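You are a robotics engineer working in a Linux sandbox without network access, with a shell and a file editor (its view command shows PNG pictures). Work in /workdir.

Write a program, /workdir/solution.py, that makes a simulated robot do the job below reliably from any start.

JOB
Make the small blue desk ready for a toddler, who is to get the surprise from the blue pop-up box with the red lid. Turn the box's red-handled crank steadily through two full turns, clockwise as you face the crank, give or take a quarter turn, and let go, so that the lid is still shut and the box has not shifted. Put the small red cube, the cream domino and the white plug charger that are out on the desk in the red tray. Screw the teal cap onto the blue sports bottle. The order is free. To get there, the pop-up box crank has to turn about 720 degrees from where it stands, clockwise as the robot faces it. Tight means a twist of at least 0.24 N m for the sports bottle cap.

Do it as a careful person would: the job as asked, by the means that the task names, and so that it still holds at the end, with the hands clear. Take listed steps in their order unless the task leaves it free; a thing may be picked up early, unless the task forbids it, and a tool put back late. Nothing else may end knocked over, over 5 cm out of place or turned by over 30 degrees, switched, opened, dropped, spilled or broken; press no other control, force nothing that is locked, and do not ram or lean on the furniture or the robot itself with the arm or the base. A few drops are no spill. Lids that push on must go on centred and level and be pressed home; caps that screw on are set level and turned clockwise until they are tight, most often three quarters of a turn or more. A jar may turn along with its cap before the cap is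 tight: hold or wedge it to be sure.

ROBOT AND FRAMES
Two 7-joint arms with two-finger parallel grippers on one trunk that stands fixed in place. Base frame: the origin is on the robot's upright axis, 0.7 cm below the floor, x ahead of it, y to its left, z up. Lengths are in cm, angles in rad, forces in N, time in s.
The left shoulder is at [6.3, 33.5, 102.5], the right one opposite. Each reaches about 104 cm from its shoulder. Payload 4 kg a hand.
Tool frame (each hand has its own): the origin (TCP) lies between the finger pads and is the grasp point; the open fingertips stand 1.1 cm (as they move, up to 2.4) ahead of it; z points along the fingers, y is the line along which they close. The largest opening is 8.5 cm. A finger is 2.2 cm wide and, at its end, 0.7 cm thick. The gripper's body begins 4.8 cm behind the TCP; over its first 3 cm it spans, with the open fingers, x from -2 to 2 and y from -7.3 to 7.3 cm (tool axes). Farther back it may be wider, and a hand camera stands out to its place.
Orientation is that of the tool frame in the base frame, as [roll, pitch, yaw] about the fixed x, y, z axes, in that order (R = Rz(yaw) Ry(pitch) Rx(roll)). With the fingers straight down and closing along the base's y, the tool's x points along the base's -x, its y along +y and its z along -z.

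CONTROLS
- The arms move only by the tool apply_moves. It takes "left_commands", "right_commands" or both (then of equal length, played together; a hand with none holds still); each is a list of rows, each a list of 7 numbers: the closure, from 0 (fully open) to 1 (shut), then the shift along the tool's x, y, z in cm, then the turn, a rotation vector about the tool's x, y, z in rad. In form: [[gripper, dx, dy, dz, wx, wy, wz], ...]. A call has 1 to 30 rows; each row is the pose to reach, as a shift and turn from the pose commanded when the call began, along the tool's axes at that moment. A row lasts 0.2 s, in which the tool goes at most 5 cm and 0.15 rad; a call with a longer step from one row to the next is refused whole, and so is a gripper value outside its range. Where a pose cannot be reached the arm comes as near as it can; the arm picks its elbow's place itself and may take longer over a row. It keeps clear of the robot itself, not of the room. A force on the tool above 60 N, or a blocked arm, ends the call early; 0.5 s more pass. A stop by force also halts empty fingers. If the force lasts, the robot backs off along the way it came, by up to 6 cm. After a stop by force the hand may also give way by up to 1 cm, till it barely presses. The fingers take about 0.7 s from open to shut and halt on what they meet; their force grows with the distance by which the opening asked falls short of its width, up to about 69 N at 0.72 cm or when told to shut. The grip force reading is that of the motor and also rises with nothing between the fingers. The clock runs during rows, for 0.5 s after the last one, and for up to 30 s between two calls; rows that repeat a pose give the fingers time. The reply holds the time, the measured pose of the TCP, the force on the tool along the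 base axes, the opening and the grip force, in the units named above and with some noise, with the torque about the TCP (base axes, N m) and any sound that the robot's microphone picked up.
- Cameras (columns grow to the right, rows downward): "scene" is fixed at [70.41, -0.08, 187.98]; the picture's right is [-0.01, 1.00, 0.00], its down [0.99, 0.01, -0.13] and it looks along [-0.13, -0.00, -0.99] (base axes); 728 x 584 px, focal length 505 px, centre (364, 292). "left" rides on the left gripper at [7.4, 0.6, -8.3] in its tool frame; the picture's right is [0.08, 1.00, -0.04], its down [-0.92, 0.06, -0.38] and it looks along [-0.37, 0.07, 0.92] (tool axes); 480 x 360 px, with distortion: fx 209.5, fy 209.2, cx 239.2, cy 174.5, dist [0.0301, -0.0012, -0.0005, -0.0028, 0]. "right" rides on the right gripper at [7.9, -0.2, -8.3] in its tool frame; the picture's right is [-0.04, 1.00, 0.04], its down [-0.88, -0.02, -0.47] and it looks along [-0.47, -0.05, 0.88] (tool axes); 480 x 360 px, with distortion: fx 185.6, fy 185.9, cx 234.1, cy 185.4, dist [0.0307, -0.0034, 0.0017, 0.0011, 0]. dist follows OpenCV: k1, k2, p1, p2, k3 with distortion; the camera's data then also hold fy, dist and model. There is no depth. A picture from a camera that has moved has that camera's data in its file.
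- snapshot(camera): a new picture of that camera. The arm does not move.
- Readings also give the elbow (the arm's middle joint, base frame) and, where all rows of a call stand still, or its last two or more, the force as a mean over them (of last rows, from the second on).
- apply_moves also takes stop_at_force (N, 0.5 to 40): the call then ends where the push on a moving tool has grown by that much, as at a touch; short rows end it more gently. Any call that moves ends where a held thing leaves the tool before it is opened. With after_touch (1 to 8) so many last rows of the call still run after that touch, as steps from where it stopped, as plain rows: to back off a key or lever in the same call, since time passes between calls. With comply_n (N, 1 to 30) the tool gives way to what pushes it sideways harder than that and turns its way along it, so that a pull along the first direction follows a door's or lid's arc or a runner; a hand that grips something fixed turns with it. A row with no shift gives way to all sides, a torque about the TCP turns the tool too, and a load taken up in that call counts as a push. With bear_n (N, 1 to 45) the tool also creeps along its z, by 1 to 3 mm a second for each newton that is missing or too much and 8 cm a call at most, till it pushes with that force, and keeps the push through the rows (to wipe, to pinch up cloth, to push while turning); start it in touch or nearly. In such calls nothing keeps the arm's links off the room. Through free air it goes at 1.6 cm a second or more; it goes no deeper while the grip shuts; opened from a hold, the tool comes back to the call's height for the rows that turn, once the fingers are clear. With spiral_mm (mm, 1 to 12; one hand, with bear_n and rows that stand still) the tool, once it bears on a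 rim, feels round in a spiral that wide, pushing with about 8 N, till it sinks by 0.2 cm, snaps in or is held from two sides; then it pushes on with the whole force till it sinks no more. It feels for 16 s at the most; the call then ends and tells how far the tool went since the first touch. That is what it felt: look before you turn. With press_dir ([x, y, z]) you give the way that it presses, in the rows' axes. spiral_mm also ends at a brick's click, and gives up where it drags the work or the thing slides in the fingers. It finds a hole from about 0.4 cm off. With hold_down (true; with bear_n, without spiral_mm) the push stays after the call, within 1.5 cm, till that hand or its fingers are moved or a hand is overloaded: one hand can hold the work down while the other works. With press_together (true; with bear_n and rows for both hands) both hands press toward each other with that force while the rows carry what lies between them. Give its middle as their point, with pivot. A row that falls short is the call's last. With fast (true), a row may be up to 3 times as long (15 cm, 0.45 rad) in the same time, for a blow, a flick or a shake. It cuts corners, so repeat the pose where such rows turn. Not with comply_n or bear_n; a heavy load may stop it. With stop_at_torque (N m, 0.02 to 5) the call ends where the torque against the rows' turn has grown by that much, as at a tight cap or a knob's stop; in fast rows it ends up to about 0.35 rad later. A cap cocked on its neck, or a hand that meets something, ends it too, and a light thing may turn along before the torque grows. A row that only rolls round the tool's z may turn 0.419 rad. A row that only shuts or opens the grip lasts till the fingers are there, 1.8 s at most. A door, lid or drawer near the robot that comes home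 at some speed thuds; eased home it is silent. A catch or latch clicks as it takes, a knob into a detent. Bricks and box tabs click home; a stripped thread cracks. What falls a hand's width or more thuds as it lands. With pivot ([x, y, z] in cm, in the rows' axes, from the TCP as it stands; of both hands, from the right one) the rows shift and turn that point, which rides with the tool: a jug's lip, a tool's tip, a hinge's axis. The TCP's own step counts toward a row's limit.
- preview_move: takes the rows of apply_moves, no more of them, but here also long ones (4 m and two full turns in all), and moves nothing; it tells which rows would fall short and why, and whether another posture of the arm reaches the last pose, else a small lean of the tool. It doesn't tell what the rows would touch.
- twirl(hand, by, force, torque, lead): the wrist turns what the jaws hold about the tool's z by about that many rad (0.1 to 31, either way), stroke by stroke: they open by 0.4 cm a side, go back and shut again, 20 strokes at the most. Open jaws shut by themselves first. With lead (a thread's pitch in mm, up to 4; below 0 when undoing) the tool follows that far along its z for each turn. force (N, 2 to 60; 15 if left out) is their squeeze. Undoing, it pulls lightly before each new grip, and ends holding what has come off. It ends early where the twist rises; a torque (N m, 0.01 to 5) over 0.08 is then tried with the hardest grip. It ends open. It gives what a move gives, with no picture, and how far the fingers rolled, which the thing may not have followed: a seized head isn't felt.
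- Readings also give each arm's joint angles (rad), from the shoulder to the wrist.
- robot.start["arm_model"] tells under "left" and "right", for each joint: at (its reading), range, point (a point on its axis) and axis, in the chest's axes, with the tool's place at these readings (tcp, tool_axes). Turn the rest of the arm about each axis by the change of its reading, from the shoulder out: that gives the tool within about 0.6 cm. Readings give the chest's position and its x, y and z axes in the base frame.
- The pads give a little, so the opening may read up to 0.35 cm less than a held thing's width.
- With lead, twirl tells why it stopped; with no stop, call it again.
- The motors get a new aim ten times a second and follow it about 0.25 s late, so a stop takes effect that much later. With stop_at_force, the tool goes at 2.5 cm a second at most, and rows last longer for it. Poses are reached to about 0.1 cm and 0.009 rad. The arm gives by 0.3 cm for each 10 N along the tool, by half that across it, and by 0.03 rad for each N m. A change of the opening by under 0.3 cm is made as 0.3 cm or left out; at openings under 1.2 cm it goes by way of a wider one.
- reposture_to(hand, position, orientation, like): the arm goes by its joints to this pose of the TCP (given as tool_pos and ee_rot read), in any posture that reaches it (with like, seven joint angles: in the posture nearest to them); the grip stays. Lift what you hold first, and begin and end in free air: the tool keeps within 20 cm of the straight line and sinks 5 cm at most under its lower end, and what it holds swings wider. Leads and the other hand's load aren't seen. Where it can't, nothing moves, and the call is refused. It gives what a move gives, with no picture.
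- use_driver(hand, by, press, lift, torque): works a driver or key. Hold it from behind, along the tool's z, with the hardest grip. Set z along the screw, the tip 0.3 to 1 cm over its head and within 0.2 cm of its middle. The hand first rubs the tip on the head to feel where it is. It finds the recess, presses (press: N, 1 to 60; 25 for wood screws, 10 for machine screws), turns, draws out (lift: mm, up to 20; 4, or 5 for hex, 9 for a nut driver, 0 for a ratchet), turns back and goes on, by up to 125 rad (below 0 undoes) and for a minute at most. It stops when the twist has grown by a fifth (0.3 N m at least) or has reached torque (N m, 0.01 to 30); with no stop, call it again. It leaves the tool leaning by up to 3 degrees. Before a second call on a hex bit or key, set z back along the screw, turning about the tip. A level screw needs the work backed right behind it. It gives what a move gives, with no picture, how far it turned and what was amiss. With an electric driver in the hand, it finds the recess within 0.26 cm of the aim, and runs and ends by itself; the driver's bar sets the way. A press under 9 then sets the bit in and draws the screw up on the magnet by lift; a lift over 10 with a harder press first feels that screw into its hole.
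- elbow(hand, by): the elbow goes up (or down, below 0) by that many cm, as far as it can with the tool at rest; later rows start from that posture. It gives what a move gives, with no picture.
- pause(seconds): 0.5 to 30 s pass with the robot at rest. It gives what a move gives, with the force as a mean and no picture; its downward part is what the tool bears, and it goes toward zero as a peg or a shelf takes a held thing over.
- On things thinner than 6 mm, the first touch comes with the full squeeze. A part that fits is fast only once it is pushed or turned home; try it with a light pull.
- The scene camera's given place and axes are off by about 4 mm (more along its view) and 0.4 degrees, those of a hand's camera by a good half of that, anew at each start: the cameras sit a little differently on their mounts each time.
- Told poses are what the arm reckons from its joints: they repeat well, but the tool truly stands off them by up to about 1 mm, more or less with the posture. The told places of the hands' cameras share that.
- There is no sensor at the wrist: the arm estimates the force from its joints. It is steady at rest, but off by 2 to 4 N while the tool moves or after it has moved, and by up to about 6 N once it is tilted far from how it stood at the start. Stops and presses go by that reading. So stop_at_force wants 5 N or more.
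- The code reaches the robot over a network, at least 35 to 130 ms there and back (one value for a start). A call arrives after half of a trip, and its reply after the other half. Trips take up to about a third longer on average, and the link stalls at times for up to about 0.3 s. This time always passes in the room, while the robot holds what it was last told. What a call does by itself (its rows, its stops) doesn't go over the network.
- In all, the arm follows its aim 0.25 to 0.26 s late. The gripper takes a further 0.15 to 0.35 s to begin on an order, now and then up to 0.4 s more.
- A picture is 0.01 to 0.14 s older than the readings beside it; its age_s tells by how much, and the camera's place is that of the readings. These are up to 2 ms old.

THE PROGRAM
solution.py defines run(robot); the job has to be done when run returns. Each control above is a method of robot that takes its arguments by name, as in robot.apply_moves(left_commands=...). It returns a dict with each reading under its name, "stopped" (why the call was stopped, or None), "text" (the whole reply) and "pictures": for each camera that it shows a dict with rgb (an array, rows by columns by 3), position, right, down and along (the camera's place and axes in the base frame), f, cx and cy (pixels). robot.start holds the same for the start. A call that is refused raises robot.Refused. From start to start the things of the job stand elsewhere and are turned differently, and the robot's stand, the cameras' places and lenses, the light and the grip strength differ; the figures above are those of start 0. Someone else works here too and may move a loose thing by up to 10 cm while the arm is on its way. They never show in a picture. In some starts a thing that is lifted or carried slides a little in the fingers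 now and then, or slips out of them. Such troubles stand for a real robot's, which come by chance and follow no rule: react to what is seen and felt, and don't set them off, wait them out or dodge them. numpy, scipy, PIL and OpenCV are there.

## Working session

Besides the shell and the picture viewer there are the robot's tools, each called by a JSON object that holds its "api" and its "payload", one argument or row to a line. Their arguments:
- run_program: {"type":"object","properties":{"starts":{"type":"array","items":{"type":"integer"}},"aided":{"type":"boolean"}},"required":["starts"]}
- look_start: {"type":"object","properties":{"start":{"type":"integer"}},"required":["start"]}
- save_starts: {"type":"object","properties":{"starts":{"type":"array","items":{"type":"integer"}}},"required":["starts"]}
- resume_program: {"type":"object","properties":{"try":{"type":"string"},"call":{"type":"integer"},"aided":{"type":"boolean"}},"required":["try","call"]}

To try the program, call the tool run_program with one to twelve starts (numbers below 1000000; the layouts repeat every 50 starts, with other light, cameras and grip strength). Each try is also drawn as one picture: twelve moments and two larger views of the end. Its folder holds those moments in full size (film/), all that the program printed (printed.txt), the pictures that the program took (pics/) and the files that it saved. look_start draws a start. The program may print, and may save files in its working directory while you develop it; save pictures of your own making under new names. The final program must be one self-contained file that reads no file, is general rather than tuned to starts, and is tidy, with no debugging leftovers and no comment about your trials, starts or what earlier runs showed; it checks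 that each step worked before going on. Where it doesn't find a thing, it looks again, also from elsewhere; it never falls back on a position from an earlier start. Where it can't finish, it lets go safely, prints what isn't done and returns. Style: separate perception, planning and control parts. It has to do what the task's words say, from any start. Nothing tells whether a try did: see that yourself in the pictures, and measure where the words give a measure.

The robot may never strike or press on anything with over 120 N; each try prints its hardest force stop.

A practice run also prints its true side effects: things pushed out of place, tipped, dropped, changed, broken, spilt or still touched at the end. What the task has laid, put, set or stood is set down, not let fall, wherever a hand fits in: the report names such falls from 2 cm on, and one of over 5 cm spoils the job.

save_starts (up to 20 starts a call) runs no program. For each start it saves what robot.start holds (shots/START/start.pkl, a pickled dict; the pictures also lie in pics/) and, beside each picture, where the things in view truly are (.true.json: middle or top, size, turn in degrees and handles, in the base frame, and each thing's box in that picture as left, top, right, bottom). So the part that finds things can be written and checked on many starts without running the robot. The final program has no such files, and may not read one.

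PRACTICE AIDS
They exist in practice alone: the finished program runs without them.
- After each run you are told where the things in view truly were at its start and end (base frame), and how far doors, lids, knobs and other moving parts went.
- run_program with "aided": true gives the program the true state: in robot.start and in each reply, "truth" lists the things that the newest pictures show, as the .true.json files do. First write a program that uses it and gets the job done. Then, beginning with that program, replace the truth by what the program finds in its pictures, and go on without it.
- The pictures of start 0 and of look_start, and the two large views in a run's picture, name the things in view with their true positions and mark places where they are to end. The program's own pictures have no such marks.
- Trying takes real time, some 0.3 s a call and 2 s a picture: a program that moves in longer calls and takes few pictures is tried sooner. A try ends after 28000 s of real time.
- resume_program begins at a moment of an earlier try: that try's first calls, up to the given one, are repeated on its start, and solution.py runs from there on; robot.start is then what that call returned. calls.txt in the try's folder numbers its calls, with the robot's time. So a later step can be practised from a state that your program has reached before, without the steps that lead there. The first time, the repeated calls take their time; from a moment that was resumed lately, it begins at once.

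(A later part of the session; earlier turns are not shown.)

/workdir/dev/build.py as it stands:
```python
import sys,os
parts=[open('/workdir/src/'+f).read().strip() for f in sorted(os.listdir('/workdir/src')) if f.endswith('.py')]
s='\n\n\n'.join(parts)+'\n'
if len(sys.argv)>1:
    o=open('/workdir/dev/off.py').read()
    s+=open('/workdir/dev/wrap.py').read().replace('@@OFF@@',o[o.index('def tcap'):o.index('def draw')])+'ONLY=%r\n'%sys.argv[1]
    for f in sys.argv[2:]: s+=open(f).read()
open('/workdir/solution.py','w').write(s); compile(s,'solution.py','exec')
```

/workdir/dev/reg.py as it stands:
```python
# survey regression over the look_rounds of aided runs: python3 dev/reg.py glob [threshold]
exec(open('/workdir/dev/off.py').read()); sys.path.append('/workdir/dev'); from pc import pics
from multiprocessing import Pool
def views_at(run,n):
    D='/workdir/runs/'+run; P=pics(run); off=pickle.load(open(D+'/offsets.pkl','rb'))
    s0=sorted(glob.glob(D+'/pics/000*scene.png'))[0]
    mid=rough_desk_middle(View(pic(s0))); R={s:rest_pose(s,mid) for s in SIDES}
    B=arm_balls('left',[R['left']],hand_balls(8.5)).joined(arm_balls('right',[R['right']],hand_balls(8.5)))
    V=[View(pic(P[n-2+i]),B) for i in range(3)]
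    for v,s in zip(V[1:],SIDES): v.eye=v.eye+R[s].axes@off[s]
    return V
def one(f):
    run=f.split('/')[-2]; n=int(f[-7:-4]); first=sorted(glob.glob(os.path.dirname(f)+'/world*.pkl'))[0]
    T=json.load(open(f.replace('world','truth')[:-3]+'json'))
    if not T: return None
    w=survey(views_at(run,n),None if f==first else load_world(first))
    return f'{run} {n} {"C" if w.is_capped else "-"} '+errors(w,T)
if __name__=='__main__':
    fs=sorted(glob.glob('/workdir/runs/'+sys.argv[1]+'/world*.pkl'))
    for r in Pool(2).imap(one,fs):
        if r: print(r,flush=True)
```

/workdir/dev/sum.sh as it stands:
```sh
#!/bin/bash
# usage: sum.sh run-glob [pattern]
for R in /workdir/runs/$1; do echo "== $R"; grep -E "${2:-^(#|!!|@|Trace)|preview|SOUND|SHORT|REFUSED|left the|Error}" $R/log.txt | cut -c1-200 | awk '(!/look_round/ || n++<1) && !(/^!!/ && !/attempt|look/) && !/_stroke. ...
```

```bash
cd /workdir && grep -n "def line_up\|def find_box\|class BoxFit\|box_guesses" src/*.py && python3 dev/stress.py 0 23 0 && python3 dev/build.py dhucw && rm -rf /tmp/src_029 && cp -r src /tmp/src_029 && cat dev/wrap.py dev/ev.sh
```

```text
src/b_perception.py:335:class BoxFit(NamedTuple):
src/b_perception.py:343:def line_up(views, box):
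src/b_perception.py:355:def find_box(views):
1 023_start101 cubeyaw 14.2
15 028_start111 cubeyaw -19.2
20 028_start118 charger -1.2 -1.4 0.0
bad 3 runs 23


# ---- development wrapper ----
import json as _json, pickle as _pickle, time as _time, traceback as _tb, sys as _sys
np.set_printoptions(precision=2,suppress=True,linewidth=200)
_T={}; _W={}; _LOG=[None]; _N=[0]
def log(*a): print(*a,file=_LOG[0],flush=True)
@@OFF@@
def _state(n):
    t=_T.get(n)
    if not t: return '-'
    return f"{t['centre']} y{t.get('yaw')} t{t.get('tilt')} z{t.get('foot_top_z',[0])[0]}" if 'now' not in t else f"{t['centre']} now {t['now']}"
class _Spy:
    def __init__(s,r):
        s.r=r; s.Refused=r.Refused; s.start=r.start
        if len(s.start.get('pictures',{}))<3 or 'left_tool_pos' not in s.start:
            s.start=dict(r.pause(seconds=.5)); s.start['pictures']={c:r.snapshot(camera=c)['pictures'][c] for c in ('scene','left','right')}
        s.note(s.start)
    def note(s,rep):
        for t in rep.get('truth') or []:
            n=t['name']+('_top' if 'top' in t else ''); _T[n]=t; o=_W.setdefault(n,t)
            if 'centre' not in t: continue
            held=any(rep.get(h+'_grasp_force',0)>20 and rep[h+'_gripper_width']>.5 and apart(rep[h+'_tool_pos'],t['centre'])<3.5 for h in SIDES)
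            if np.linalg.norm(np.subtract(o['centre'],t['centre']))>.19:
                if not held and not n.endswith('_top') and 'crank' not in n: log('@',_N[0],n,'moved',np.subtract(t['centre'],o['centre']),'tilt',t.get('tilt'))
                _W[n]=t
    def __getattr__(s,n):
        def f(**k):
            who='<'.join(x.name for x in _tb.extract_stack()[::-1][1:7] if x.name not in('act','play','g','<genexpr>','picture','work_through','attempt'))[:44]
            _N[0]+=1
            try: rep=getattr(s.r,n)(**k)
            except s.Refused as e: log('   ',_N[0],n,'REFUSED',e); raise
            s.note(rep)
            if n=='preview_move':
                if 'fall short' in rep['text']: log('   ',_N[0],'preview',rep['text'][:200])
            elif n=='snapshot': log('   ',_N[0],'snap',k['camera'],who)
            else:
                h=k.get('hand') or ('left' if 'left_commands' in k else 'right')
                log('   ',_N[0],h[0].upper(),who,'t',rep['clock'],rep[h+'_tool_pos'],'F',rep[h+'_wrist_force'],'Tz',rep['right_ft_torque'][2],rep['left_ft_torque'][2],'w',rep[h+'_gripper_width'],rep[h+'_grasp_force'],('J '+f1(rep[h+'_joint angles'])+' E %d'%rep[h+'_elbow'][2]) if 'travel' in who or 'repos' in who or 'elbow' in who else '',('STOP '+rep['stopped'][8:70].replace('the force on the tool changed','F')) if rep['stopped'] else '',*['SOUND %s'%rep[x] for x in rep if ('sound' in x or 'hear' in x or 'micro' in x) and rep[x]])
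            if n!='preview_move' and 'short' in rep['text']: log('   ',_N[0],'SHORT',[l for l in rep['text'].split('\n') if 'short' in l][0][:180])
            return rep
        return f
def _hook(cls,name,after):
    f=getattr(cls,name)
    def g(self,*a,**k):
        t=_time.process_time()
        try: r=f(self,*a,**k)
        except Setback as e: log('!!',_N[0],name,e); raise
        try:
            m=after(self,r,*a)
            if m is not None: log('#',_N[0],name,'%.1fs'%(_time.process_time()-t),m)
        except Exception as e: log('#',_N[0],name,'(no truth)')
        return r
    setattr(cls,name,g)
def _err(s,*keys): return '|'.join(x for x in errors(s.station.world,_T).split('|') if x[:3] in keys)
def _lr(s,r,*a):
    _pickle.dump(_plain(s.world),open('world%03d.pkl'%_N[0],'wb')); _json.dump(_T,open('truth%03d.json'%_N[0],'w'))
    return errors(s.world,_T) if _T else f'{list(s.world.items)} tray {s.world.tray is not None} bottle {s.world.bottle is not None} cap {s.world.cap is not None} capped {s.world.is_capped} missing {set(s.world.missing) or 0}'
def _plain(x):
    import dataclasses
    if dataclasses.is_dataclass(x): return ('@',type(x).__name__,{f.name:_plain(getattr(x,f.name)) for f in dataclasses.fields(x)})
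    if isinstance(x,dict): return {k:_plain(v) for k,v in x.items()}
    if isinstance(x,list): return [_plain(v) for v in x]
    return x
def _tl(p): return 'az %d tilt %d'%(p.azimuth/DEG,np.arccos(min(1,-p.axes[2,2]))/DEG)
_hook(Station,'look_round',_lr)
_hook(Station,'look_from_elsewhere',lambda s,r:'missing %s '%set(s.world.missing)+' '.join(k[:3]+' '+f1(v.body.foot) for k,v in s.world.items.items()))
_hs=has_slid
def has_slid(b,a,solid):
    inside=b.silhouette(solid.grown(-0.25).corners())&(b.clear>0)
    d=[ndimage.gaussian_laplace(np.log(v.rgb[...,1]+10),2.5)[inside] for v in (b,a)]
    _pickle.dump((b.rgb.astype(np.float16),a.rgb.astype(np.float16),inside),open('slid%03d.pkl'%_N[0],'wb'))
    log('#',_N[0],'corr %.2f'%np.corrcoef(*d)[0,1],_state('sports bottle')); return _hs(b,a,solid)
_hook(Stowing,'_follow',lambda s,r,*a:_err(s,s.name[:3]))
_hook(Stowing,'_touch_desk',lambda s,r,*a:_err(s,'lev'))
_hook(Stowing,'_find_tray',lambda s,r,*a:f1((r.outer.foot-_T['domino tray']['centre'])[:2]))
_hook(Stowing,'_pick',lambda s,r,*a:f'{s.name} {r.side} {_tl(r.pose)} w {r.width} of {r.opening:.1f}')
_hook(Stowing,'_set_down',lambda s,r,*a:_err(s,s.name[:3])+' '+_state(NAMES[s.name]))
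_cb=lambda s,r,*a:'cap '+_state('sports bottle cap')+' bot '+_state('sports bottle')
_rrb=reach_round_bottle
def reach_round_bottle(station,arm,*a):
    _rrb(station,arm,*a); log('#',_N[0],'reach_round',_tl(a[0]),len(a),_err(Task(station),'bot') if _T else '')
_hook(BottleMoving,'carry_to',_cb)
_hook(Winding,'_count',lambda s,r,*a:'%d true %s'%(s.turned/DEG,_T.get('pop-up box crank',{}).get('now')) if _sys._getframe(2).f_code.co_name=='_turn' else None)
_hook(Capping,'_pick_cap',lambda s,r,*a:_err(s,'cap')+' '+_tl(a[0].pose))
_hook(Capping,'_aim_cap',lambda s,r,*a:_err(s,'bot')+' true '+str(a[0].pose.to_tool(tcap(_T['sports bottle cap']).foot))+' miss '+str(r.to_base(a[0].pose.to_tool(tcap(_T['sports bottle cap']).foot))-at_height(_T['sports bottle']['centre'],_T['sports bottle']['foot_top_z'][1]+1))+' tilt %s'%_T['sports bottle cap']['tilt'])
_hook(Capping,'_engage',lambda s,r,*a:str(r)+' '+_cb(s,r))
_hook(Capping,'_stroke',lambda s,r,*a:'%d %s '%(r[0]/DEG,r[1])+('rel %d '%((_T['sports bottle cap']['yaw']-_T['sports bottle']['yaw'])%360)+_cb(s,r) if _T else ''))
_hook(Winding,'_measure_box',lambda s,r,*a:'turned %d '%(s.turned/DEG)+(_err(s,'hdl')+' crank %s lid '%_T['pop-up box crank']['now']+_state('pop-up box lid') if _T else f1(s.station.world.box.lid_top)))
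for _c in (Stowing,Capping,BottleMoving,Winding): _hook(_c,'attempt',lambda s,r:str(s))
_wt=work_through
def work_through(station,tasks,**k):
    log('offsets',station.camera_offsets); _pickle.dump(station.camera_offsets,open('offsets.pkl','wb'))
    _wt(station,[t for t,c in zip(tasks,'dhuccw') if c in ONLY],**k)
_run=run
def run(robot):
    _LOG[0]=open('log.txt','w')
    try: _run(_Spy(robot))
    except Exception: log(_tb.format_exc()); raise
#!/bin/bash
/workdir/dev/sum.sh "$1" '^(!!|@|Trace)|^#.*_engage .*False|preview|SOUND|SHORT|REFUSED|left the|Error' | grep -vE "^@.*(frog|lid)" | awk '{if($1=="@"){s=$0; sub(/.*\[/,"",s); sub(/\].*/,"",s); split(s,v," "); if(v[1]^2+v[2]^2+v[3]^2<0.15 && $0!~/box/) next} print}' | cut -c1-150
```

```bash
cd /workdir && cat src/e_job.py | sed -n 1,400p
```

```text
# =============================================================================
# The job
# =============================================================================

class Station:
    """The robot at the desk: what it knows, how it looks about and how its hands get around."""

    def __init__(self, robot):
        self.link = Link(robot)
        self.arms = {side: Arm(self.link, side) for side in SIDES}
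        pictures = robot.start["pictures"]
        self.camera_offsets = {side: camera_offset(View(pictures[side]), arm.pose)
                               for side, arm in self.arms.items()}
        middle = rough_desk_middle(View(pictures["scene"]))
        self.rest_poses = {side: rest_pose(side, middle) for side in SIDES}
        self.world = None
        self.is_level_felt = False

    def view(self, camera):
        left, right = (arm.balls() for arm in self.arms.values())
        view = View(self.link.picture(camera), left.joined(right))
        if camera in self.arms:
            view.eye = view.eye + self.arms[camera].pose.axes @ self.camera_offsets[camera]
        if self.world is not None:
            view.desk_outline = self.world.outline()
        return view

    def look_round(self):
        """Survey the desk with both hands out of the way."""
        self.world = survey([self.view(camera) for camera in ("scene", *SIDES)], self.world)

    def first_survey(self):
        """Find the desk and its things; while the box isn't found, the hands try other places to look from."""
        self.stand_back()
        for aside, ahead in ((-14, 0), (10, 0), (-8, 8)):
            if self.world is None:
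                for side, arm in self.arms.items():
                    arm.move(self.rest_poses[side].shifted((ahead, aside * SIDES[side], 0)))
                self.look_round()
                for side, arm in self.arms.items():
                    arm.move(self.rest_poses[side])
        if self.world is None:
            raise Setback("the pop-up box isn't to be seen")
        self.look_from_elsewhere()

    def look_from_elsewhere(self):
        """Look for what is missing from places over the desk: in two views at a time, and then in each alone."""
        world = self.world
        if not world.missing:
            return
        views = [self.view("scene")]
        for side, pose in sorted(lookout_poses(world), key=lambda each: each[0]):
            if world.missing:
                with suppress(Setback):
                    self.rest(self.arms[other_side(side)])
                    self.travel(self.arms[side], pose)
                    views.append(self.view(side))
                    find_things(views[-2:], world, world.missing)
        self.rest(*self.arms.values())
        for view in views:
            find_things([view], world, world.missing)

    def confirm(self, name, seen):
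        """Enter what a close look shows of a thing; one that it doesn't show has to be found again."""
        if seen is None:
            self.world.missing |= {name}
            raise Setback(f"the {name} isn't where it was")
        self.world.enter(name, seen)
        return seen

    def obstacles(self, arm, *but):
        return self.world.obstacles(*but) + [self.world.desk, self.arms[other_side(arm.side)].balls()]

    def _try_travel(self, arm, goal, but=(), low=False, then=()):
        ways = routes(arm.side, arm.pose, goal, arm.hand, self.obstacles(arm, *but), self.world.desk, low)
        way = next((way for way in islice(ways, 8) if arm.can_follow([*way, *then])), None)
        if way is None:
            return False
        with suppress(OutOfReach):
            arm.move(*way, step=2.5 if low else 3.5)
        arm.raise_elbow()
        return np.linalg.norm(arm.pose.p - goal.p) < 2

    def _ready_pose(self, arm, pose):
        return ready_pose(arm.side, pose, self.world.desk, self.obstacles(arm))

    def is_resting(self, arm):
        return np.linalg.norm(arm.pose.p - self.rest_poses[arm.side].p) < 2

    def travel(self, arm, goal, *but, low=False, then=()):
        """Take a hand to goal, clear of everything but the things named, so that it can go on through then.

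        With low, a load is kept near the desk. Otherwise the arm takes a fitting posture high over
        the desk's front when it leaves its rest, and again if it can't get there as it stands.
        """
        ready = self._ready_pose(arm, goal)
        if self.is_resting(arm):
            arm.reposture(ready)
        if self._try_travel(arm, goal, but, low, then):
            return
        if not low and self._try_travel(arm, self._ready_pose(arm, arm.pose), but):
            arm.reposture(ready)
        if not self._try_travel(arm, goal, but, low, then):
            raise Setback(f"there is no clear way for the {arm.side} hand")

    def rest(self, *arms):
        """Take empty hands out of the way."""
        for arm in arms:
            pose = self.rest_poses[arm.side]
            if self.world is not None and not self.is_resting(arm):
                way_out = escape(arm.side, arm.pose, arm.hand, self.obstacles(arm))
                if way_out is not None:
                    arm.move(way_out, step=1.5)
                if not self._try_travel(arm, self._ready_pose(arm, arm.pose)):
                    self.travel(arm, pose)
            if not self.is_resting(arm) or arm.is_twisted():
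                arm.reposture(pose)
            if not self.is_resting(arm):
                arm.move(pose)
            arm.open_to(FULL_OPENING)

    def stand_back(self):
        """Let go of everything, take both hands out of the way and look at the desk."""
        for _, arm in product(range(3), self.arms.values()):
            with suppress(Setback):
                if arm.load is not None:
                    self._lower_load(arm)
                self.rest(arm)
        self.look_round()

    @contextmanager
    def carrying(self, arm, solid, name):
        """The gripped thing is part of the hand for now; after a setback it is put back.

        One that has slipped and was caught again by the closing fingers is set down on the spot.
        """
        arm.carry(solid)
        try:
            yield
        except Setback:
            if arm.load is None:
                self.world.missing |= {name}
            elif apart(arm.pose.p, arm.taken_at.p) > 1:
                arm.move(arm.pose.raised(2), step=1.0)
                self.travel(arm, arm.taken_at.raised(2), name, low=True)
            if arm.is_gripping:
                self._lower_load(arm)
            raise

    @staticmethod
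    def _lower_load(arm):
        """Set what the hand holds down on what is under it."""
        arm.feel(arm.pose.raised(arm.taken_at.p[2] - arm.pose.p[2]))
        arm.open_to(min(arm.opening + 1.5, FULL_OPENING))


class Task:
    """One part of the job; it is attempted until a look at the desk shows that it is done."""

    def __init__(self, station, *needs):
        self.station, self.needs = station, needs
        self.attempts = 0

    def has_its_things(self):
        return self.station.world.missing.isdisjoint(self.needs)

    def choose(self, plans):
        """The best plan, and the next one after every second attempt."""
        if not plans:
            raise Setback("there is no way for the hands to do it")
        return plans[(self.attempts // 2) % len(plans)]


class Stowing(Task):
    """Put one small thing in the tray."""

    def __init__(self, station, name):
        super().__init__(station, name, "tray")
        self.name = name

    def __str__(self):
        return f"putting the {self.name} in the tray"

    def is_done(self):
        world = self.station.world
        return self.has_its_things() and world.tray.holds(world.items[self.name])

    def attempt(self):
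        """Plan, and plan anew if a close look shows that the item has moved."""
        for _ in range(3):
            grasp, find_spots = self._plan()
            if self._push_free() if grasp is None else self._transfer(grasp, find_spots):
                return
        raise Setback(f"the {self.name} doesn't stay in its place")

    def _plan(self):
        """A grasp and where it takes the item: to the tray or, failing that, to a handier place."""
        world = self.station.world
        item = world.items[self.name]
        grasps = item_grasps(world, item)
        for find_spots in (self._tray_spots, desk_spots):
            useful = useful_grasps(world, item, grasps, find_spots(world, item))
            if useful:
                return self.choose(useful), find_spots
        return None, None

    def _approach(self, arm, opening, above, pose):
        """Bring a hand over the item; returns the pose corrected by a close look, or None if it has moved."""
        station, world = self.station, self.station.world
        item = world.items[self.name]
        station.rest(station.arms[other_side(arm.side)])
        arm.open_to(opening)
        station.travel(arm, above, then=[pose])
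        area = Solid(item.body.foot, (10, 10, 0))
        seen = find_items([station.view(arm.side)], world, area).get(self.name)
        seen = station.confirm(self.name, seen and seen.aligned_with(item))
        has_moved = np.linalg.norm(seen.whole.corners() - item.whole.corners(), axis=1).max() > 0.8
        return None if has_moved else moved_with(pose, item.body, seen.body)

    def _transfer(self, grasp, find_spots):
        station, arm = self.station, self.station.arms[grasp.side]
        pose = self._approach(arm, grasp.opening, grasp.above, grasp.pose)
        if pose is None:
            return False
        grasp = self._pick(arm, grasp._replace(pose=pose))
        with station.carrying(arm, station.world.items[self.name].whole, self.name):
            arm.move(arm.pose.raised(CARRY_HEIGHT), step=1.0)
            self._set_down(arm, grasp, find_spots)
        arm.move(arm.pose.raised(5), step=1.5)
        return True

    def _push_free(self):
        """Slide an item that no hand can grip to where there is more room."""
        world = self.station.world
        side, start, end = self.choose(plan_pushes(world, world.items[self.name]))
        arm = self.station.arms[side]
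        if self._approach(arm, 0.0, start.raised(5), start) is None:
            return False
        arm.feel(start.raised(-0.8), step=0.4)
        lift = arm.pose.p[2] + 0.25 - start.p[2]
        if lift > 1.0:
            raise Setback(f"the fingers met something beside the {self.name}")
        arm.settle(start.raised(lift))
        arm.feel(end.raised(lift))
        arm.move(arm.pose.shifted(0.1 * (start.p - end.p)), arm.pose.raised(5), step=1.0)
        return True

    def _tray_spots(self, world, item):
        waiting = [each for each in world.items.values() if not world.tray.holds(each)]
        return tray_spots(world, item, is_last=len(waiting) < 2)

    def _follow(self, arm, pose):
        """Look at the item from close by and return the grasp pose for where it now lies."""
        station, item = self.station, self.station.world.items[self.name]
        seen = station.confirm(self.name, follow_item([station.view(arm.side)], station.world, item))
        return moved_with(pose, item.body, seen.body)

    def _pick(self, arm, grasp):
        station, pose = self.station, grasp.pose
        near = station.world.items[self.name].body.size[2] + 1.5
        arm.move(pose.shifted(-near * pose.axes[:, 2]), step=2.0)
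        pose = self._follow(arm, pose)
        arm.settle(pose.shifted(-near * pose.axes[:, 2]))
        if station.world.items[self.name].body.size[2] < THIN:
            pose = self._touch_desk(arm, pose)
        elif arm.feel(pose) and np.linalg.norm(arm.pose.p - pose.p) > 0.5:
            raise Setback(f"the fingers met something beside the {self.name}")
        if not arm.grip(grasp.width + grasp.excess / 2, 0.7 + grasp.excess / 2):
            arm.open_to(grasp.opening)
            raise Setback(f"the fingers didn't close on the {self.name}")
        turned = np.interp(arm.opening - grasp.width, (0, grasp.excess), (grasp.skew, 0))
        station.world.items[self.name] = station.world.items[self.name].turned(turned)
        return grasp._replace(pose=arm.pose, width=arm.opening)

    def _touch_desk(self, arm, pose):
        """Feel for the desk beside a flat item, and hold the fingertips just over it."""
        world = self.station.world
        arm.settle(pose.raised(1.5))
        if not arm.feel(pose.raised(-2.6), step=0.3):
            raise Setback("the fingers didn't find the desk")
        error = lowest_tip(arm.pose, arm.opening) - world.level
        if abs(error) > (0.4 if self.station.is_level_felt else 1.6):
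            self.station.is_level_felt = False
            raise Setback(f"the fingers met something beside the {self.name}")
        world.raise_level(error)
        self.station.is_level_felt = True
        arm.settle(pose.raised(error))
        return pose.raised(error)

    def _set_down(self, arm, grasp, find_spots):
        station, world = self.station, self.station.world
        item = world.items[self.name]
        for _ in range(4):
            options = cheapest_first(set_down_poses(world, item, grasp, find_spots(world, item), 6))
            option = next((each for each in options if np.isfinite(carry_height(world, item, grasp, each[0]))), None)
            if option is None:
                raise Setback(f"there is no place for the {self.name}")
            pose, spot = option
            station.travel(arm, pose.raised(CARRY_HEIGHT), self.name, low=True)
            before = world.tray.outer
            if apart(before.foot, self._find_tray(arm).outer.foot) < 1.5:
                break
        else:
            raise Setback("the tray doesn't stay in its place")
        if find_spots is not desk_spots:
            pose = moved_with(pose, before, world.tray.outer)
            spot = Solid(world.tray.outer.to_base(before.to_own(spot.foot)), spot.size, spot.yaw)
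        arm.settle(pose.raised(2.6))
        if arm.feel(pose.raised(-0.15), step=0.4) and arm.pose.p[2] > pose.p[2] + 1.0:
            raise Setback(f"the {self.name} met something on its way down")
        arm.open_to(release_opening(grasp.width))
        world.items[self.name] = item.lying_as(spot)
        world.missing |= {self.name}

    def _find_tray(self, arm):
        """The tray as the hand sees it; the other cameras help if it isn't where it was."""
        station, world = self.station, self.station.world
        views = [station.view(arm.side)]
        tray = fit_tray(views, world, world.tray.outer, 1.0, 0.1)
        if tray is None:
            tray = find_tray(views + [station.view("scene"), station.view(other_side(arm.side))], world)
        return station.confirm("tray", tray)


def reach_round_bottle(station, arm, pose, *then):
    """Look at the bottle from the side and put the open fingers round it."""
    world = station.world
    arm.open_to(FULL_OPENING)
    station.travel(arm, backed_off(pose, 9), then=[pose, *then])
    for back in (6.5, 0.0):
        spread = (0.5, 0.5, 0.001, 0.5 if back and not world.is_capped else 0.001)
        hiders = [world.box.body] + (world.cap.solids() if world.is_capped else [])
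        before = world.bottle
        seen = station.confirm("bottle", fit_bottle([station.view(arm.side)], before, spread, 1.0, hiders))
        pose = pose.shifted(seen.mouth - before.mouth)
        world.stand_bottle(seen)
        arm.move(backed_off(pose, back), step=0.7)


class BottleMoving(Task):
    """Put the bottle back after it has been carried to where both hands reach it."""
    LIFT = 1.7

    def __init__(self, station):
        super().__init__(station, "bottle")
        self.home = None

    def __str__(self):
        return "putting the bottle back"

    def is_done(self):
        if self.home is not None and self.has_its_things() and apart(self.station.world.bottle.foot, self.home) < 2:
            self.home = None
        return self.home is None

    def attempt(self):
        self.carry_to(self.home)

    def carry_to(self, place):
        """Take the bottle by its top and carry it just over the desk."""
        station, world = self.station, self.station.world
        side, poses = self.choose([carry for _, track in bottle_tracks(world, place)
                                   for carry in bottle_carries(world, track)])
        arm = station.arms[side]
        reach_round_bottle(station, arm, *poses)
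        top, height = world.cap.wall if world.is_capped else world.bottle.neck, arm.pose.p[2]
        if self.home is None:
            self.home = world.bottle.foot
        try:
            if not arm.grip(top.size[0], 1.2):
                raise Setback("the fingers didn't close on the bottle")
            self._carry(arm, top, poses[1:])
        finally:
            if arm.load is not None:
                arm.feel(arm.pose.raised(height - arm.pose.p[2]), step=0.2)
            arm.open_to(FULL_OPENING)
            world.stand_bottle(world.bottle.standing_at(arm.pose.p))
            arm.move(backed_off(arm.pose, 8), step=1.0)
        station.rest(arm)

    def _carry(self, arm, top, poses):
        """Lift the gripped bottle and go through poses, watching that it doesn't slide down and drag."""
        arm.carry(top)
        gripped, lifted = self.station.view(arm.side), arm.pose.raised(self.LIFT)
        arm.settle(lifted, step=0.4)
        for pose in interpolate([lifted] + [Pose(at_height(each.p, lifted.p[2]), each.axes) for each in poses], 4, 1):
            arm.move(pose, step=1.0)
            if has_slid(gripped, self.station.view(arm.side), top):
                raise Setback("the bottle slid in the fingers")


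class Capping(Task):
    """Screw the cap onto the bottle: one hand holds the bottle and the other turns the cap."""
    TIGHT_TWIST, SLIPPING_TWIST = 1.0, 0.6
    HOLDING_FORCE = 12.0
    LEAST_TURN, MOST_TURN = 100 * DEG, 720 * DEG

    def __init__(self, station, mover):
        super().__init__(station, "bottle", "cap")
        self.mover = mover
```

```bash
cd /workdir && cat src/e_job.py | sed -n 400,700p
```

```text
        self.mover = mover
        self.turned = 0.0
        self.is_engaged = self.is_tight = self.was_undone = False

    def __str__(self):
        return "screwing the cap onto the bottle"

    def is_done(self):
        return self.is_tight and self.station.world.is_capped

    def attempt(self):
        station, world = self.station, self.station.world
        if not world.is_capped:
            self.is_engaged = self.is_tight = False
        plan = self.choose(plan_capping(world, self.is_engaged))
        if apart(plan.place, world.bottle.foot) > 0.1:
            self.mover.carry_to(plan.place)
        arm, holder = station.arms[plan.side], station.arms[other_side(plan.side)]
        holds = [self._holding_bottle(holder, plan)]
        if not self.is_engaged:
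            holds.insert(0 if plan.is_cap_first else 1, self._holding_cap(arm, plan, world.cap.foot))
        with ExitStack() as stack:
            for hold in holds:
                stack.enter_context(hold)
            if not self.is_engaged:
                self._set_cap(arm, plan)
            self._screw(arm, holder, plan.strokes)

    @contextmanager
    def _holding_bottle(self, holder, plan):
        station, world = self.station, self.station.world
        try:
            reach_round_bottle(station, holder, plan.hold.shifted(at_height(world.bottle.foot - plan.place, 0)))
            try:
                if not holder.grip(world.bottle.body.size[0], 0.7):
                    raise Setback("the fingers didn't close on the bottle")
                with holder.pressing_down(self.HOLDING_FORCE):
                    yield
            finally:
                holder.open_to(FULL_OPENING)
                holder.move(backed_off(holder.aim, 9), step=1.0)
        finally:
            station.rest(holder)

    @contextmanager
    def _holding_cap(self, arm, plan, planned_foot):
        station = self.station
        self._pick_cap(arm, plan.grasp, planned_foot)
        with station.carrying(arm, station.world.cap.solids()[0], "cap"):
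            if not station.world.is_capped:
                arm.move(arm.pose.raised(CAP_LIFT), step=1.0)
                station.travel(arm, neck_views(plan.over)[0], "cap")
            yield

    def _pick_cap(self, arm, grasp, planned_foot):
        """Grip the cap; on the desk it gets a close look, on the bottle the other hand has measured its place."""
        station, world = self.station, self.station.world
        arm.open_to(FULL_OPENING)
        station.travel(arm, grasp.above, then=[grasp.pose])
        if not world.is_capped:
            views = [station.view(arm.side)]
            station.confirm("cap", fit_cap(views, world.cap, (0.7, 0.7, 0.05, 0.1, 0.1), 0.9, tall_things(world)))
        shift = at_height(world.cap.foot - planned_foot, 0)
        arm.settle(grasp.above.shifted(shift))
        if arm.feel(grasp.pose.shifted(shift)) and arm.pose.p[2] > grasp.pose.p[2] + 0.5:
            raise Setback("the fingers met something beside the cap")
        if not arm.grip(world.cap.width, 0.5):
            arm.open_to(FULL_OPENING)
            raise Setback("the fingers didn't close on the cap")

    def _set_cap(self, arm, plan):
        """Set the gripped cap level on the neck, unless it sits there with its thread caught already."""
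        world = self.station.world
        if not (world.is_capped and self._resists_pull(arm)):
            if world.is_capped:
                arm.move(arm.taken_at.raised(CAP_LIFT), step=1.0)
            over = plan.over.shifted(at_height(world.bottle.foot - plan.place, 0))
            if not any(self._engage(arm, self._aim_cap(arm, over)) for _ in range(2)):
                raise Setback("the cap's thread didn't catch")
        arm.open_to(FULL_OPENING)
        world.cap = world.cap.seated_on(world.bottle)
        self.is_engaged, self.turned = True, 0.0
        arm.move(backed_off(arm.pose, 7).raised(1), step=1.0)

    def _engage(self, arm, over):
        """Lower the cap from 1 cm over the mouth, circling a little so that the thread finds its start.

        After a first turn a light pull tells whether it has; if not, the cap is lifted off again.
        """
        world = self.station.world
        seated = over.raised(-1 - Cap.SEAT_DEPTH * world.cap.width)
        arm.move(over.raised(0.5), step=1.5)
        arm.settle(over)
        arm.feel(seated.raised(0.6), force=6.0, step=0.25)
        if arm.pose.p[2] < seated.p[2] + 1.0:
            arm.feel(*helix(seated.raised(0.6), 0.25, 1.2), force=10.0)
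            rested = Pose(at_height(seated.p, arm.pose.p[2]), seated.axes)
            turn = [rested.swung(world.bottle.mouth, -angle) for angle in np.linspace(0, FIRST_TURN, 12)]
            arm.play([pose.raised(-0.3) for pose in turn] + turn[-1:])
            if self._resists_pull(arm):
                return True
        arm.move(Pose(at_height(arm.pose.p, over.p[2] + 0.5), arm.pose.axes), step=0.5)
        return False

    @staticmethod
    def _resists_pull(arm):
        start = arm.aim
        arm.feel(start.raised(1.6), force=10.0, step=0.25)
        if arm.pose.p[2] > start.p[2] + 1.15:
            return False
        arm.move(start, step=0.25)
        return True

    def _aim_cap(self, arm, over):
        """The pose that holds the cap 1 cm over the mouth; one camera measures both."""
        station, world, grip = self.station, self.station.world, arm.taken_at
        views, feet = [], []
        for pose in neck_views(over):
            station.travel(arm, pose, "cap", then=setting_way(over, world.bottle))
            views.append(station.view(arm.side))
            expected = Cap(arm.pose.to_base(grip.to_tool(world.cap.foot) * (1, 0, 1)), world.cap.width,
                           world.cap.yaw + arm.pose.azimuth - grip.azimuth)
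            seen = fit_cap(views[-1:], expected, (0.4, 0.4, 0.1, 0.02, 0.1), 0.6)
            if seen is not None:
                feet.append(arm.pose.to_tool(seen.foot))
            for part in ((seen or expected).wall, (seen or expected).spout):
                views[-1].paint(views[-1].clear, part.grown(0.2).corners(), 0)
        bottle = fit_neck(views, world.bottle, [])
        if bottle is None or not feet:
            raise Setback("the neck and the cap aren't both to be seen")
        world.bottle, held = bottle, feet[-1] * (1, 0, 1)
        return over.shifted(bottle.mouth + UP - over.to_base(held))

    def _screw(self, arm, holder, azimuths):
        """Tighten the cap; one that jams early may be cocked, so it is undone once to be set anew."""
        station = self.station
        centre = station.world.cap.seated_on(station.world.bottle).wall.middle
        first, last = (side_grip(centre, azimuth) for azimuth in (azimuths[0], azimuths[-1]))
        station.travel(arm, backed_off(first, 7), then=[first, last])
        try:
            self._tighten(arm, holder, first, azimuths[0] - azimuths[-1])
            if self.turned < self.LEAST_TURN and not self.was_undone:
                self.is_engaged, self.was_undone = False, True
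                for _ in np.arange(0, self.turned + FIRST_TURN, azimuths[0] - azimuths[-1]):
                    with self._gripping_cap(arm, last):
                        arm.move(first, turn=0.05)
                raise Setback("the cap jammed early")
        finally:
            arm.move(backed_off(arm.pose, 8), step=1.0)
        self.is_tight = True

    @contextmanager
    def _gripping_cap(self, arm, pose):
        arm.settle(pose, step=1.0)
        try:
            if not arm.grip(self.station.world.cap.width, 0.5):
                raise Setback("the fingers didn't close on the cap")
            yield
        finally:
            arm.open_to(FULL_OPENING)

    def _tighten(self, arm, holder, first, angle):
        """Turn the cap clockwise, stroke by stroke, until it sticks and a fresh grip doesn't turn it on."""
        was_stuck = False
        while self.turned < self.MOST_TURN + was_stuck * angle:
            with self._gripping_cap(arm, first):
                turned, is_stuck = self._stroke(arm, holder, first.p, angle)
            self.turned += turned
            if was_stuck and is_stuck and turned < 22 * DEG:
                return
            was_stuck = is_stuck
        self.is_engaged = False
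        raise Setback("the cap turns without getting tight")

    def _stroke(self, arm, holder, centre, angle):
        """One stroke; returns how far the hand turned and whether the cap stuck or the pads slipped on it."""
        start, calm, twists = arm.aim, twist_between(arm, holder), [0.0, 0.0]
        for done in np.arange(5 * DEG, angle + DEG, 5 * DEG):
            pose = start.swung(centre, -done).raised(-0.2)
            arm.play([pose] * 3)
            twists.append(twist_between(arm, holder) - calm)
            if twists[-1] > self.TIGHT_TWIST or min(twists[-3:]) > self.SLIPPING_TWIST:
                arm.play([pose.swung(centre, 3 * DEG)] * 2)
                return done, True
        return angle, False


class Winding(Task):
    """Turn the crank twice while the other hand keeps the box in its place."""
    GOAL, TOLERANCE = 720 * DEG, 25 * DEG
    LID_FORCE = 18.0

    def __init__(self, station):
        super().__init__(station)
        self.first_angle = station.world.box.crank
        self.turned = self.pushed = 0.0

    def __str__(self):
        return f"turning the crank twice (it has turned {self.turned / DEG:.0f} degrees)"

    def is_done(self):
        self._count(self.station.world.box.crank)
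        return abs(self.turned - self.GOAL) < 2 * self.TOLERANCE

    def _count(self, angle):
        """The crank stands at angle, somewhere on the way that it was last pushed."""
        middle = self.turned + self.pushed / 2
        self.turned, self.pushed = middle + wrap(angle - self.first_angle - middle), 0.0

    def attempt(self):
        station, world = self.station, self.station.world
        cranking, press = self.choose(plan_cranking(world))
        arm, holder = station.arms[cranking.side], station.arms[other_side(cranking.side)]
        for each in (arm, holder):
            each.open_to(0.0)
        station.travel(holder, lid_press(world.box, *press).raised(5))
        station.travel(arm, cranking.lookout(world.box), then=cranking.lap(world.box))
        self._measure_box([station.view(side) for side in SIDES], 0.5)
        if not holder.feel(lid_press(world.box, *press).raised(-1.5), force=6.0):
            raise Setback("the hand didn't find the lid")
        with holder.pressing_down(self.LID_FORCE):
            for _ in range(6):
                if self.turned < self.GOAL - self.TOLERANCE:
                    self._turn(arm, cranking)
                    self._measure_box([station.view(arm.side)], 0.1)
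        holder.move(holder.pose.raised(5), step=1.0)

    def _measure_box(self, views, doubt):
        world = self.station.world
        crank = find_crank(views, world.box)
        if crank is None:
            raise Setback("the crank's handle isn't to be seen")
        box, support, _ = fit_box(views, replace(world.box, crank=crank),
                                  np.r_[np.multiply((1, 1, 1, 0.4, 0.04), doubt), 0.2], 0.8)
        if support < 0.5:
            raise Setback("the box isn't where it was")
        world.box = box
        self._count(box.crank)

    def _turn(self, arm, cranking):
        """Go in behind the handle and push it on at an even pace, for as long as it is seen to follow."""
        station, box = self.station, self.station.world.box
        at, goal = box.crank - Cranking.RUN_UP, box.crank + self.GOAL - self.turned
        arm.settle(cranking.entry(box))
        if arm.feel(cranking.pose(box, at), force=6.0):
            raise Setback("the fingers met the crank on their way in")
        while at < goal:
            angles = cranking.run(at, goal)
            self.pushed, at = angles[-1] - at, angles[-1]
            arm.move(*(cranking.pose(box, angle) for angle in angles))
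            seen = find_crank([station.view(arm.side)], box)
            if seen is None or abs(wrap(seen - at)) > self.TOLERANCE:
                break
            box.crank = seen
            self._count(seen)
        pushed_box = replace(box, crank=at)
        arm.move(cranking.pose(box, at - Cranking.RUN_UP / 2), cranking.pose(box, at - Cranking.RUN_UP),
                 cranking.entry(pushed_box), step=1.0)
        arm.move(cranking.lookout(box))


def work_through(station, tasks, most_attempts=9):
    """Attempt the open tasks, looking at the desk anew after each attempt."""
    while True:
        waiting = [task for task in tasks if not task.is_done() and task.attempts < most_attempts]
        if not waiting:
            return
        task = min(waiting, key=lambda each: each.attempts // 3)
        try:
            if not task.has_its_things():
                station.look_from_elsewhere()
            if not task.has_its_things():
                task.attempts += 2
                raise Setback("not all that it needs is to be seen")
            if not task.is_done():
                task.attempt()
        except Setback as setback:
            print(f"Setback in {task}: {setback}.")
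        task.attempts += 1
        station.stand_back()


def run(robot):
    station = Station(robot)
    tasks = None
    try:
        station.first_survey()
        mover = BottleMoving(station)
        tasks = [Stowing(station, name) for name in ITEM_NAMES] + [Capping(station, mover), mover, Winding(station)]
        work_through(station, tasks)
    except Setback as setback:
        print(f"Stopped: {setback}.")
    undone = ["the whole job"] if tasks is None else [str(task) for task in tasks if not task.is_done()]
    print(f"Not done: {'; '.join(undone)}." if undone else "The desk is ready.")
```

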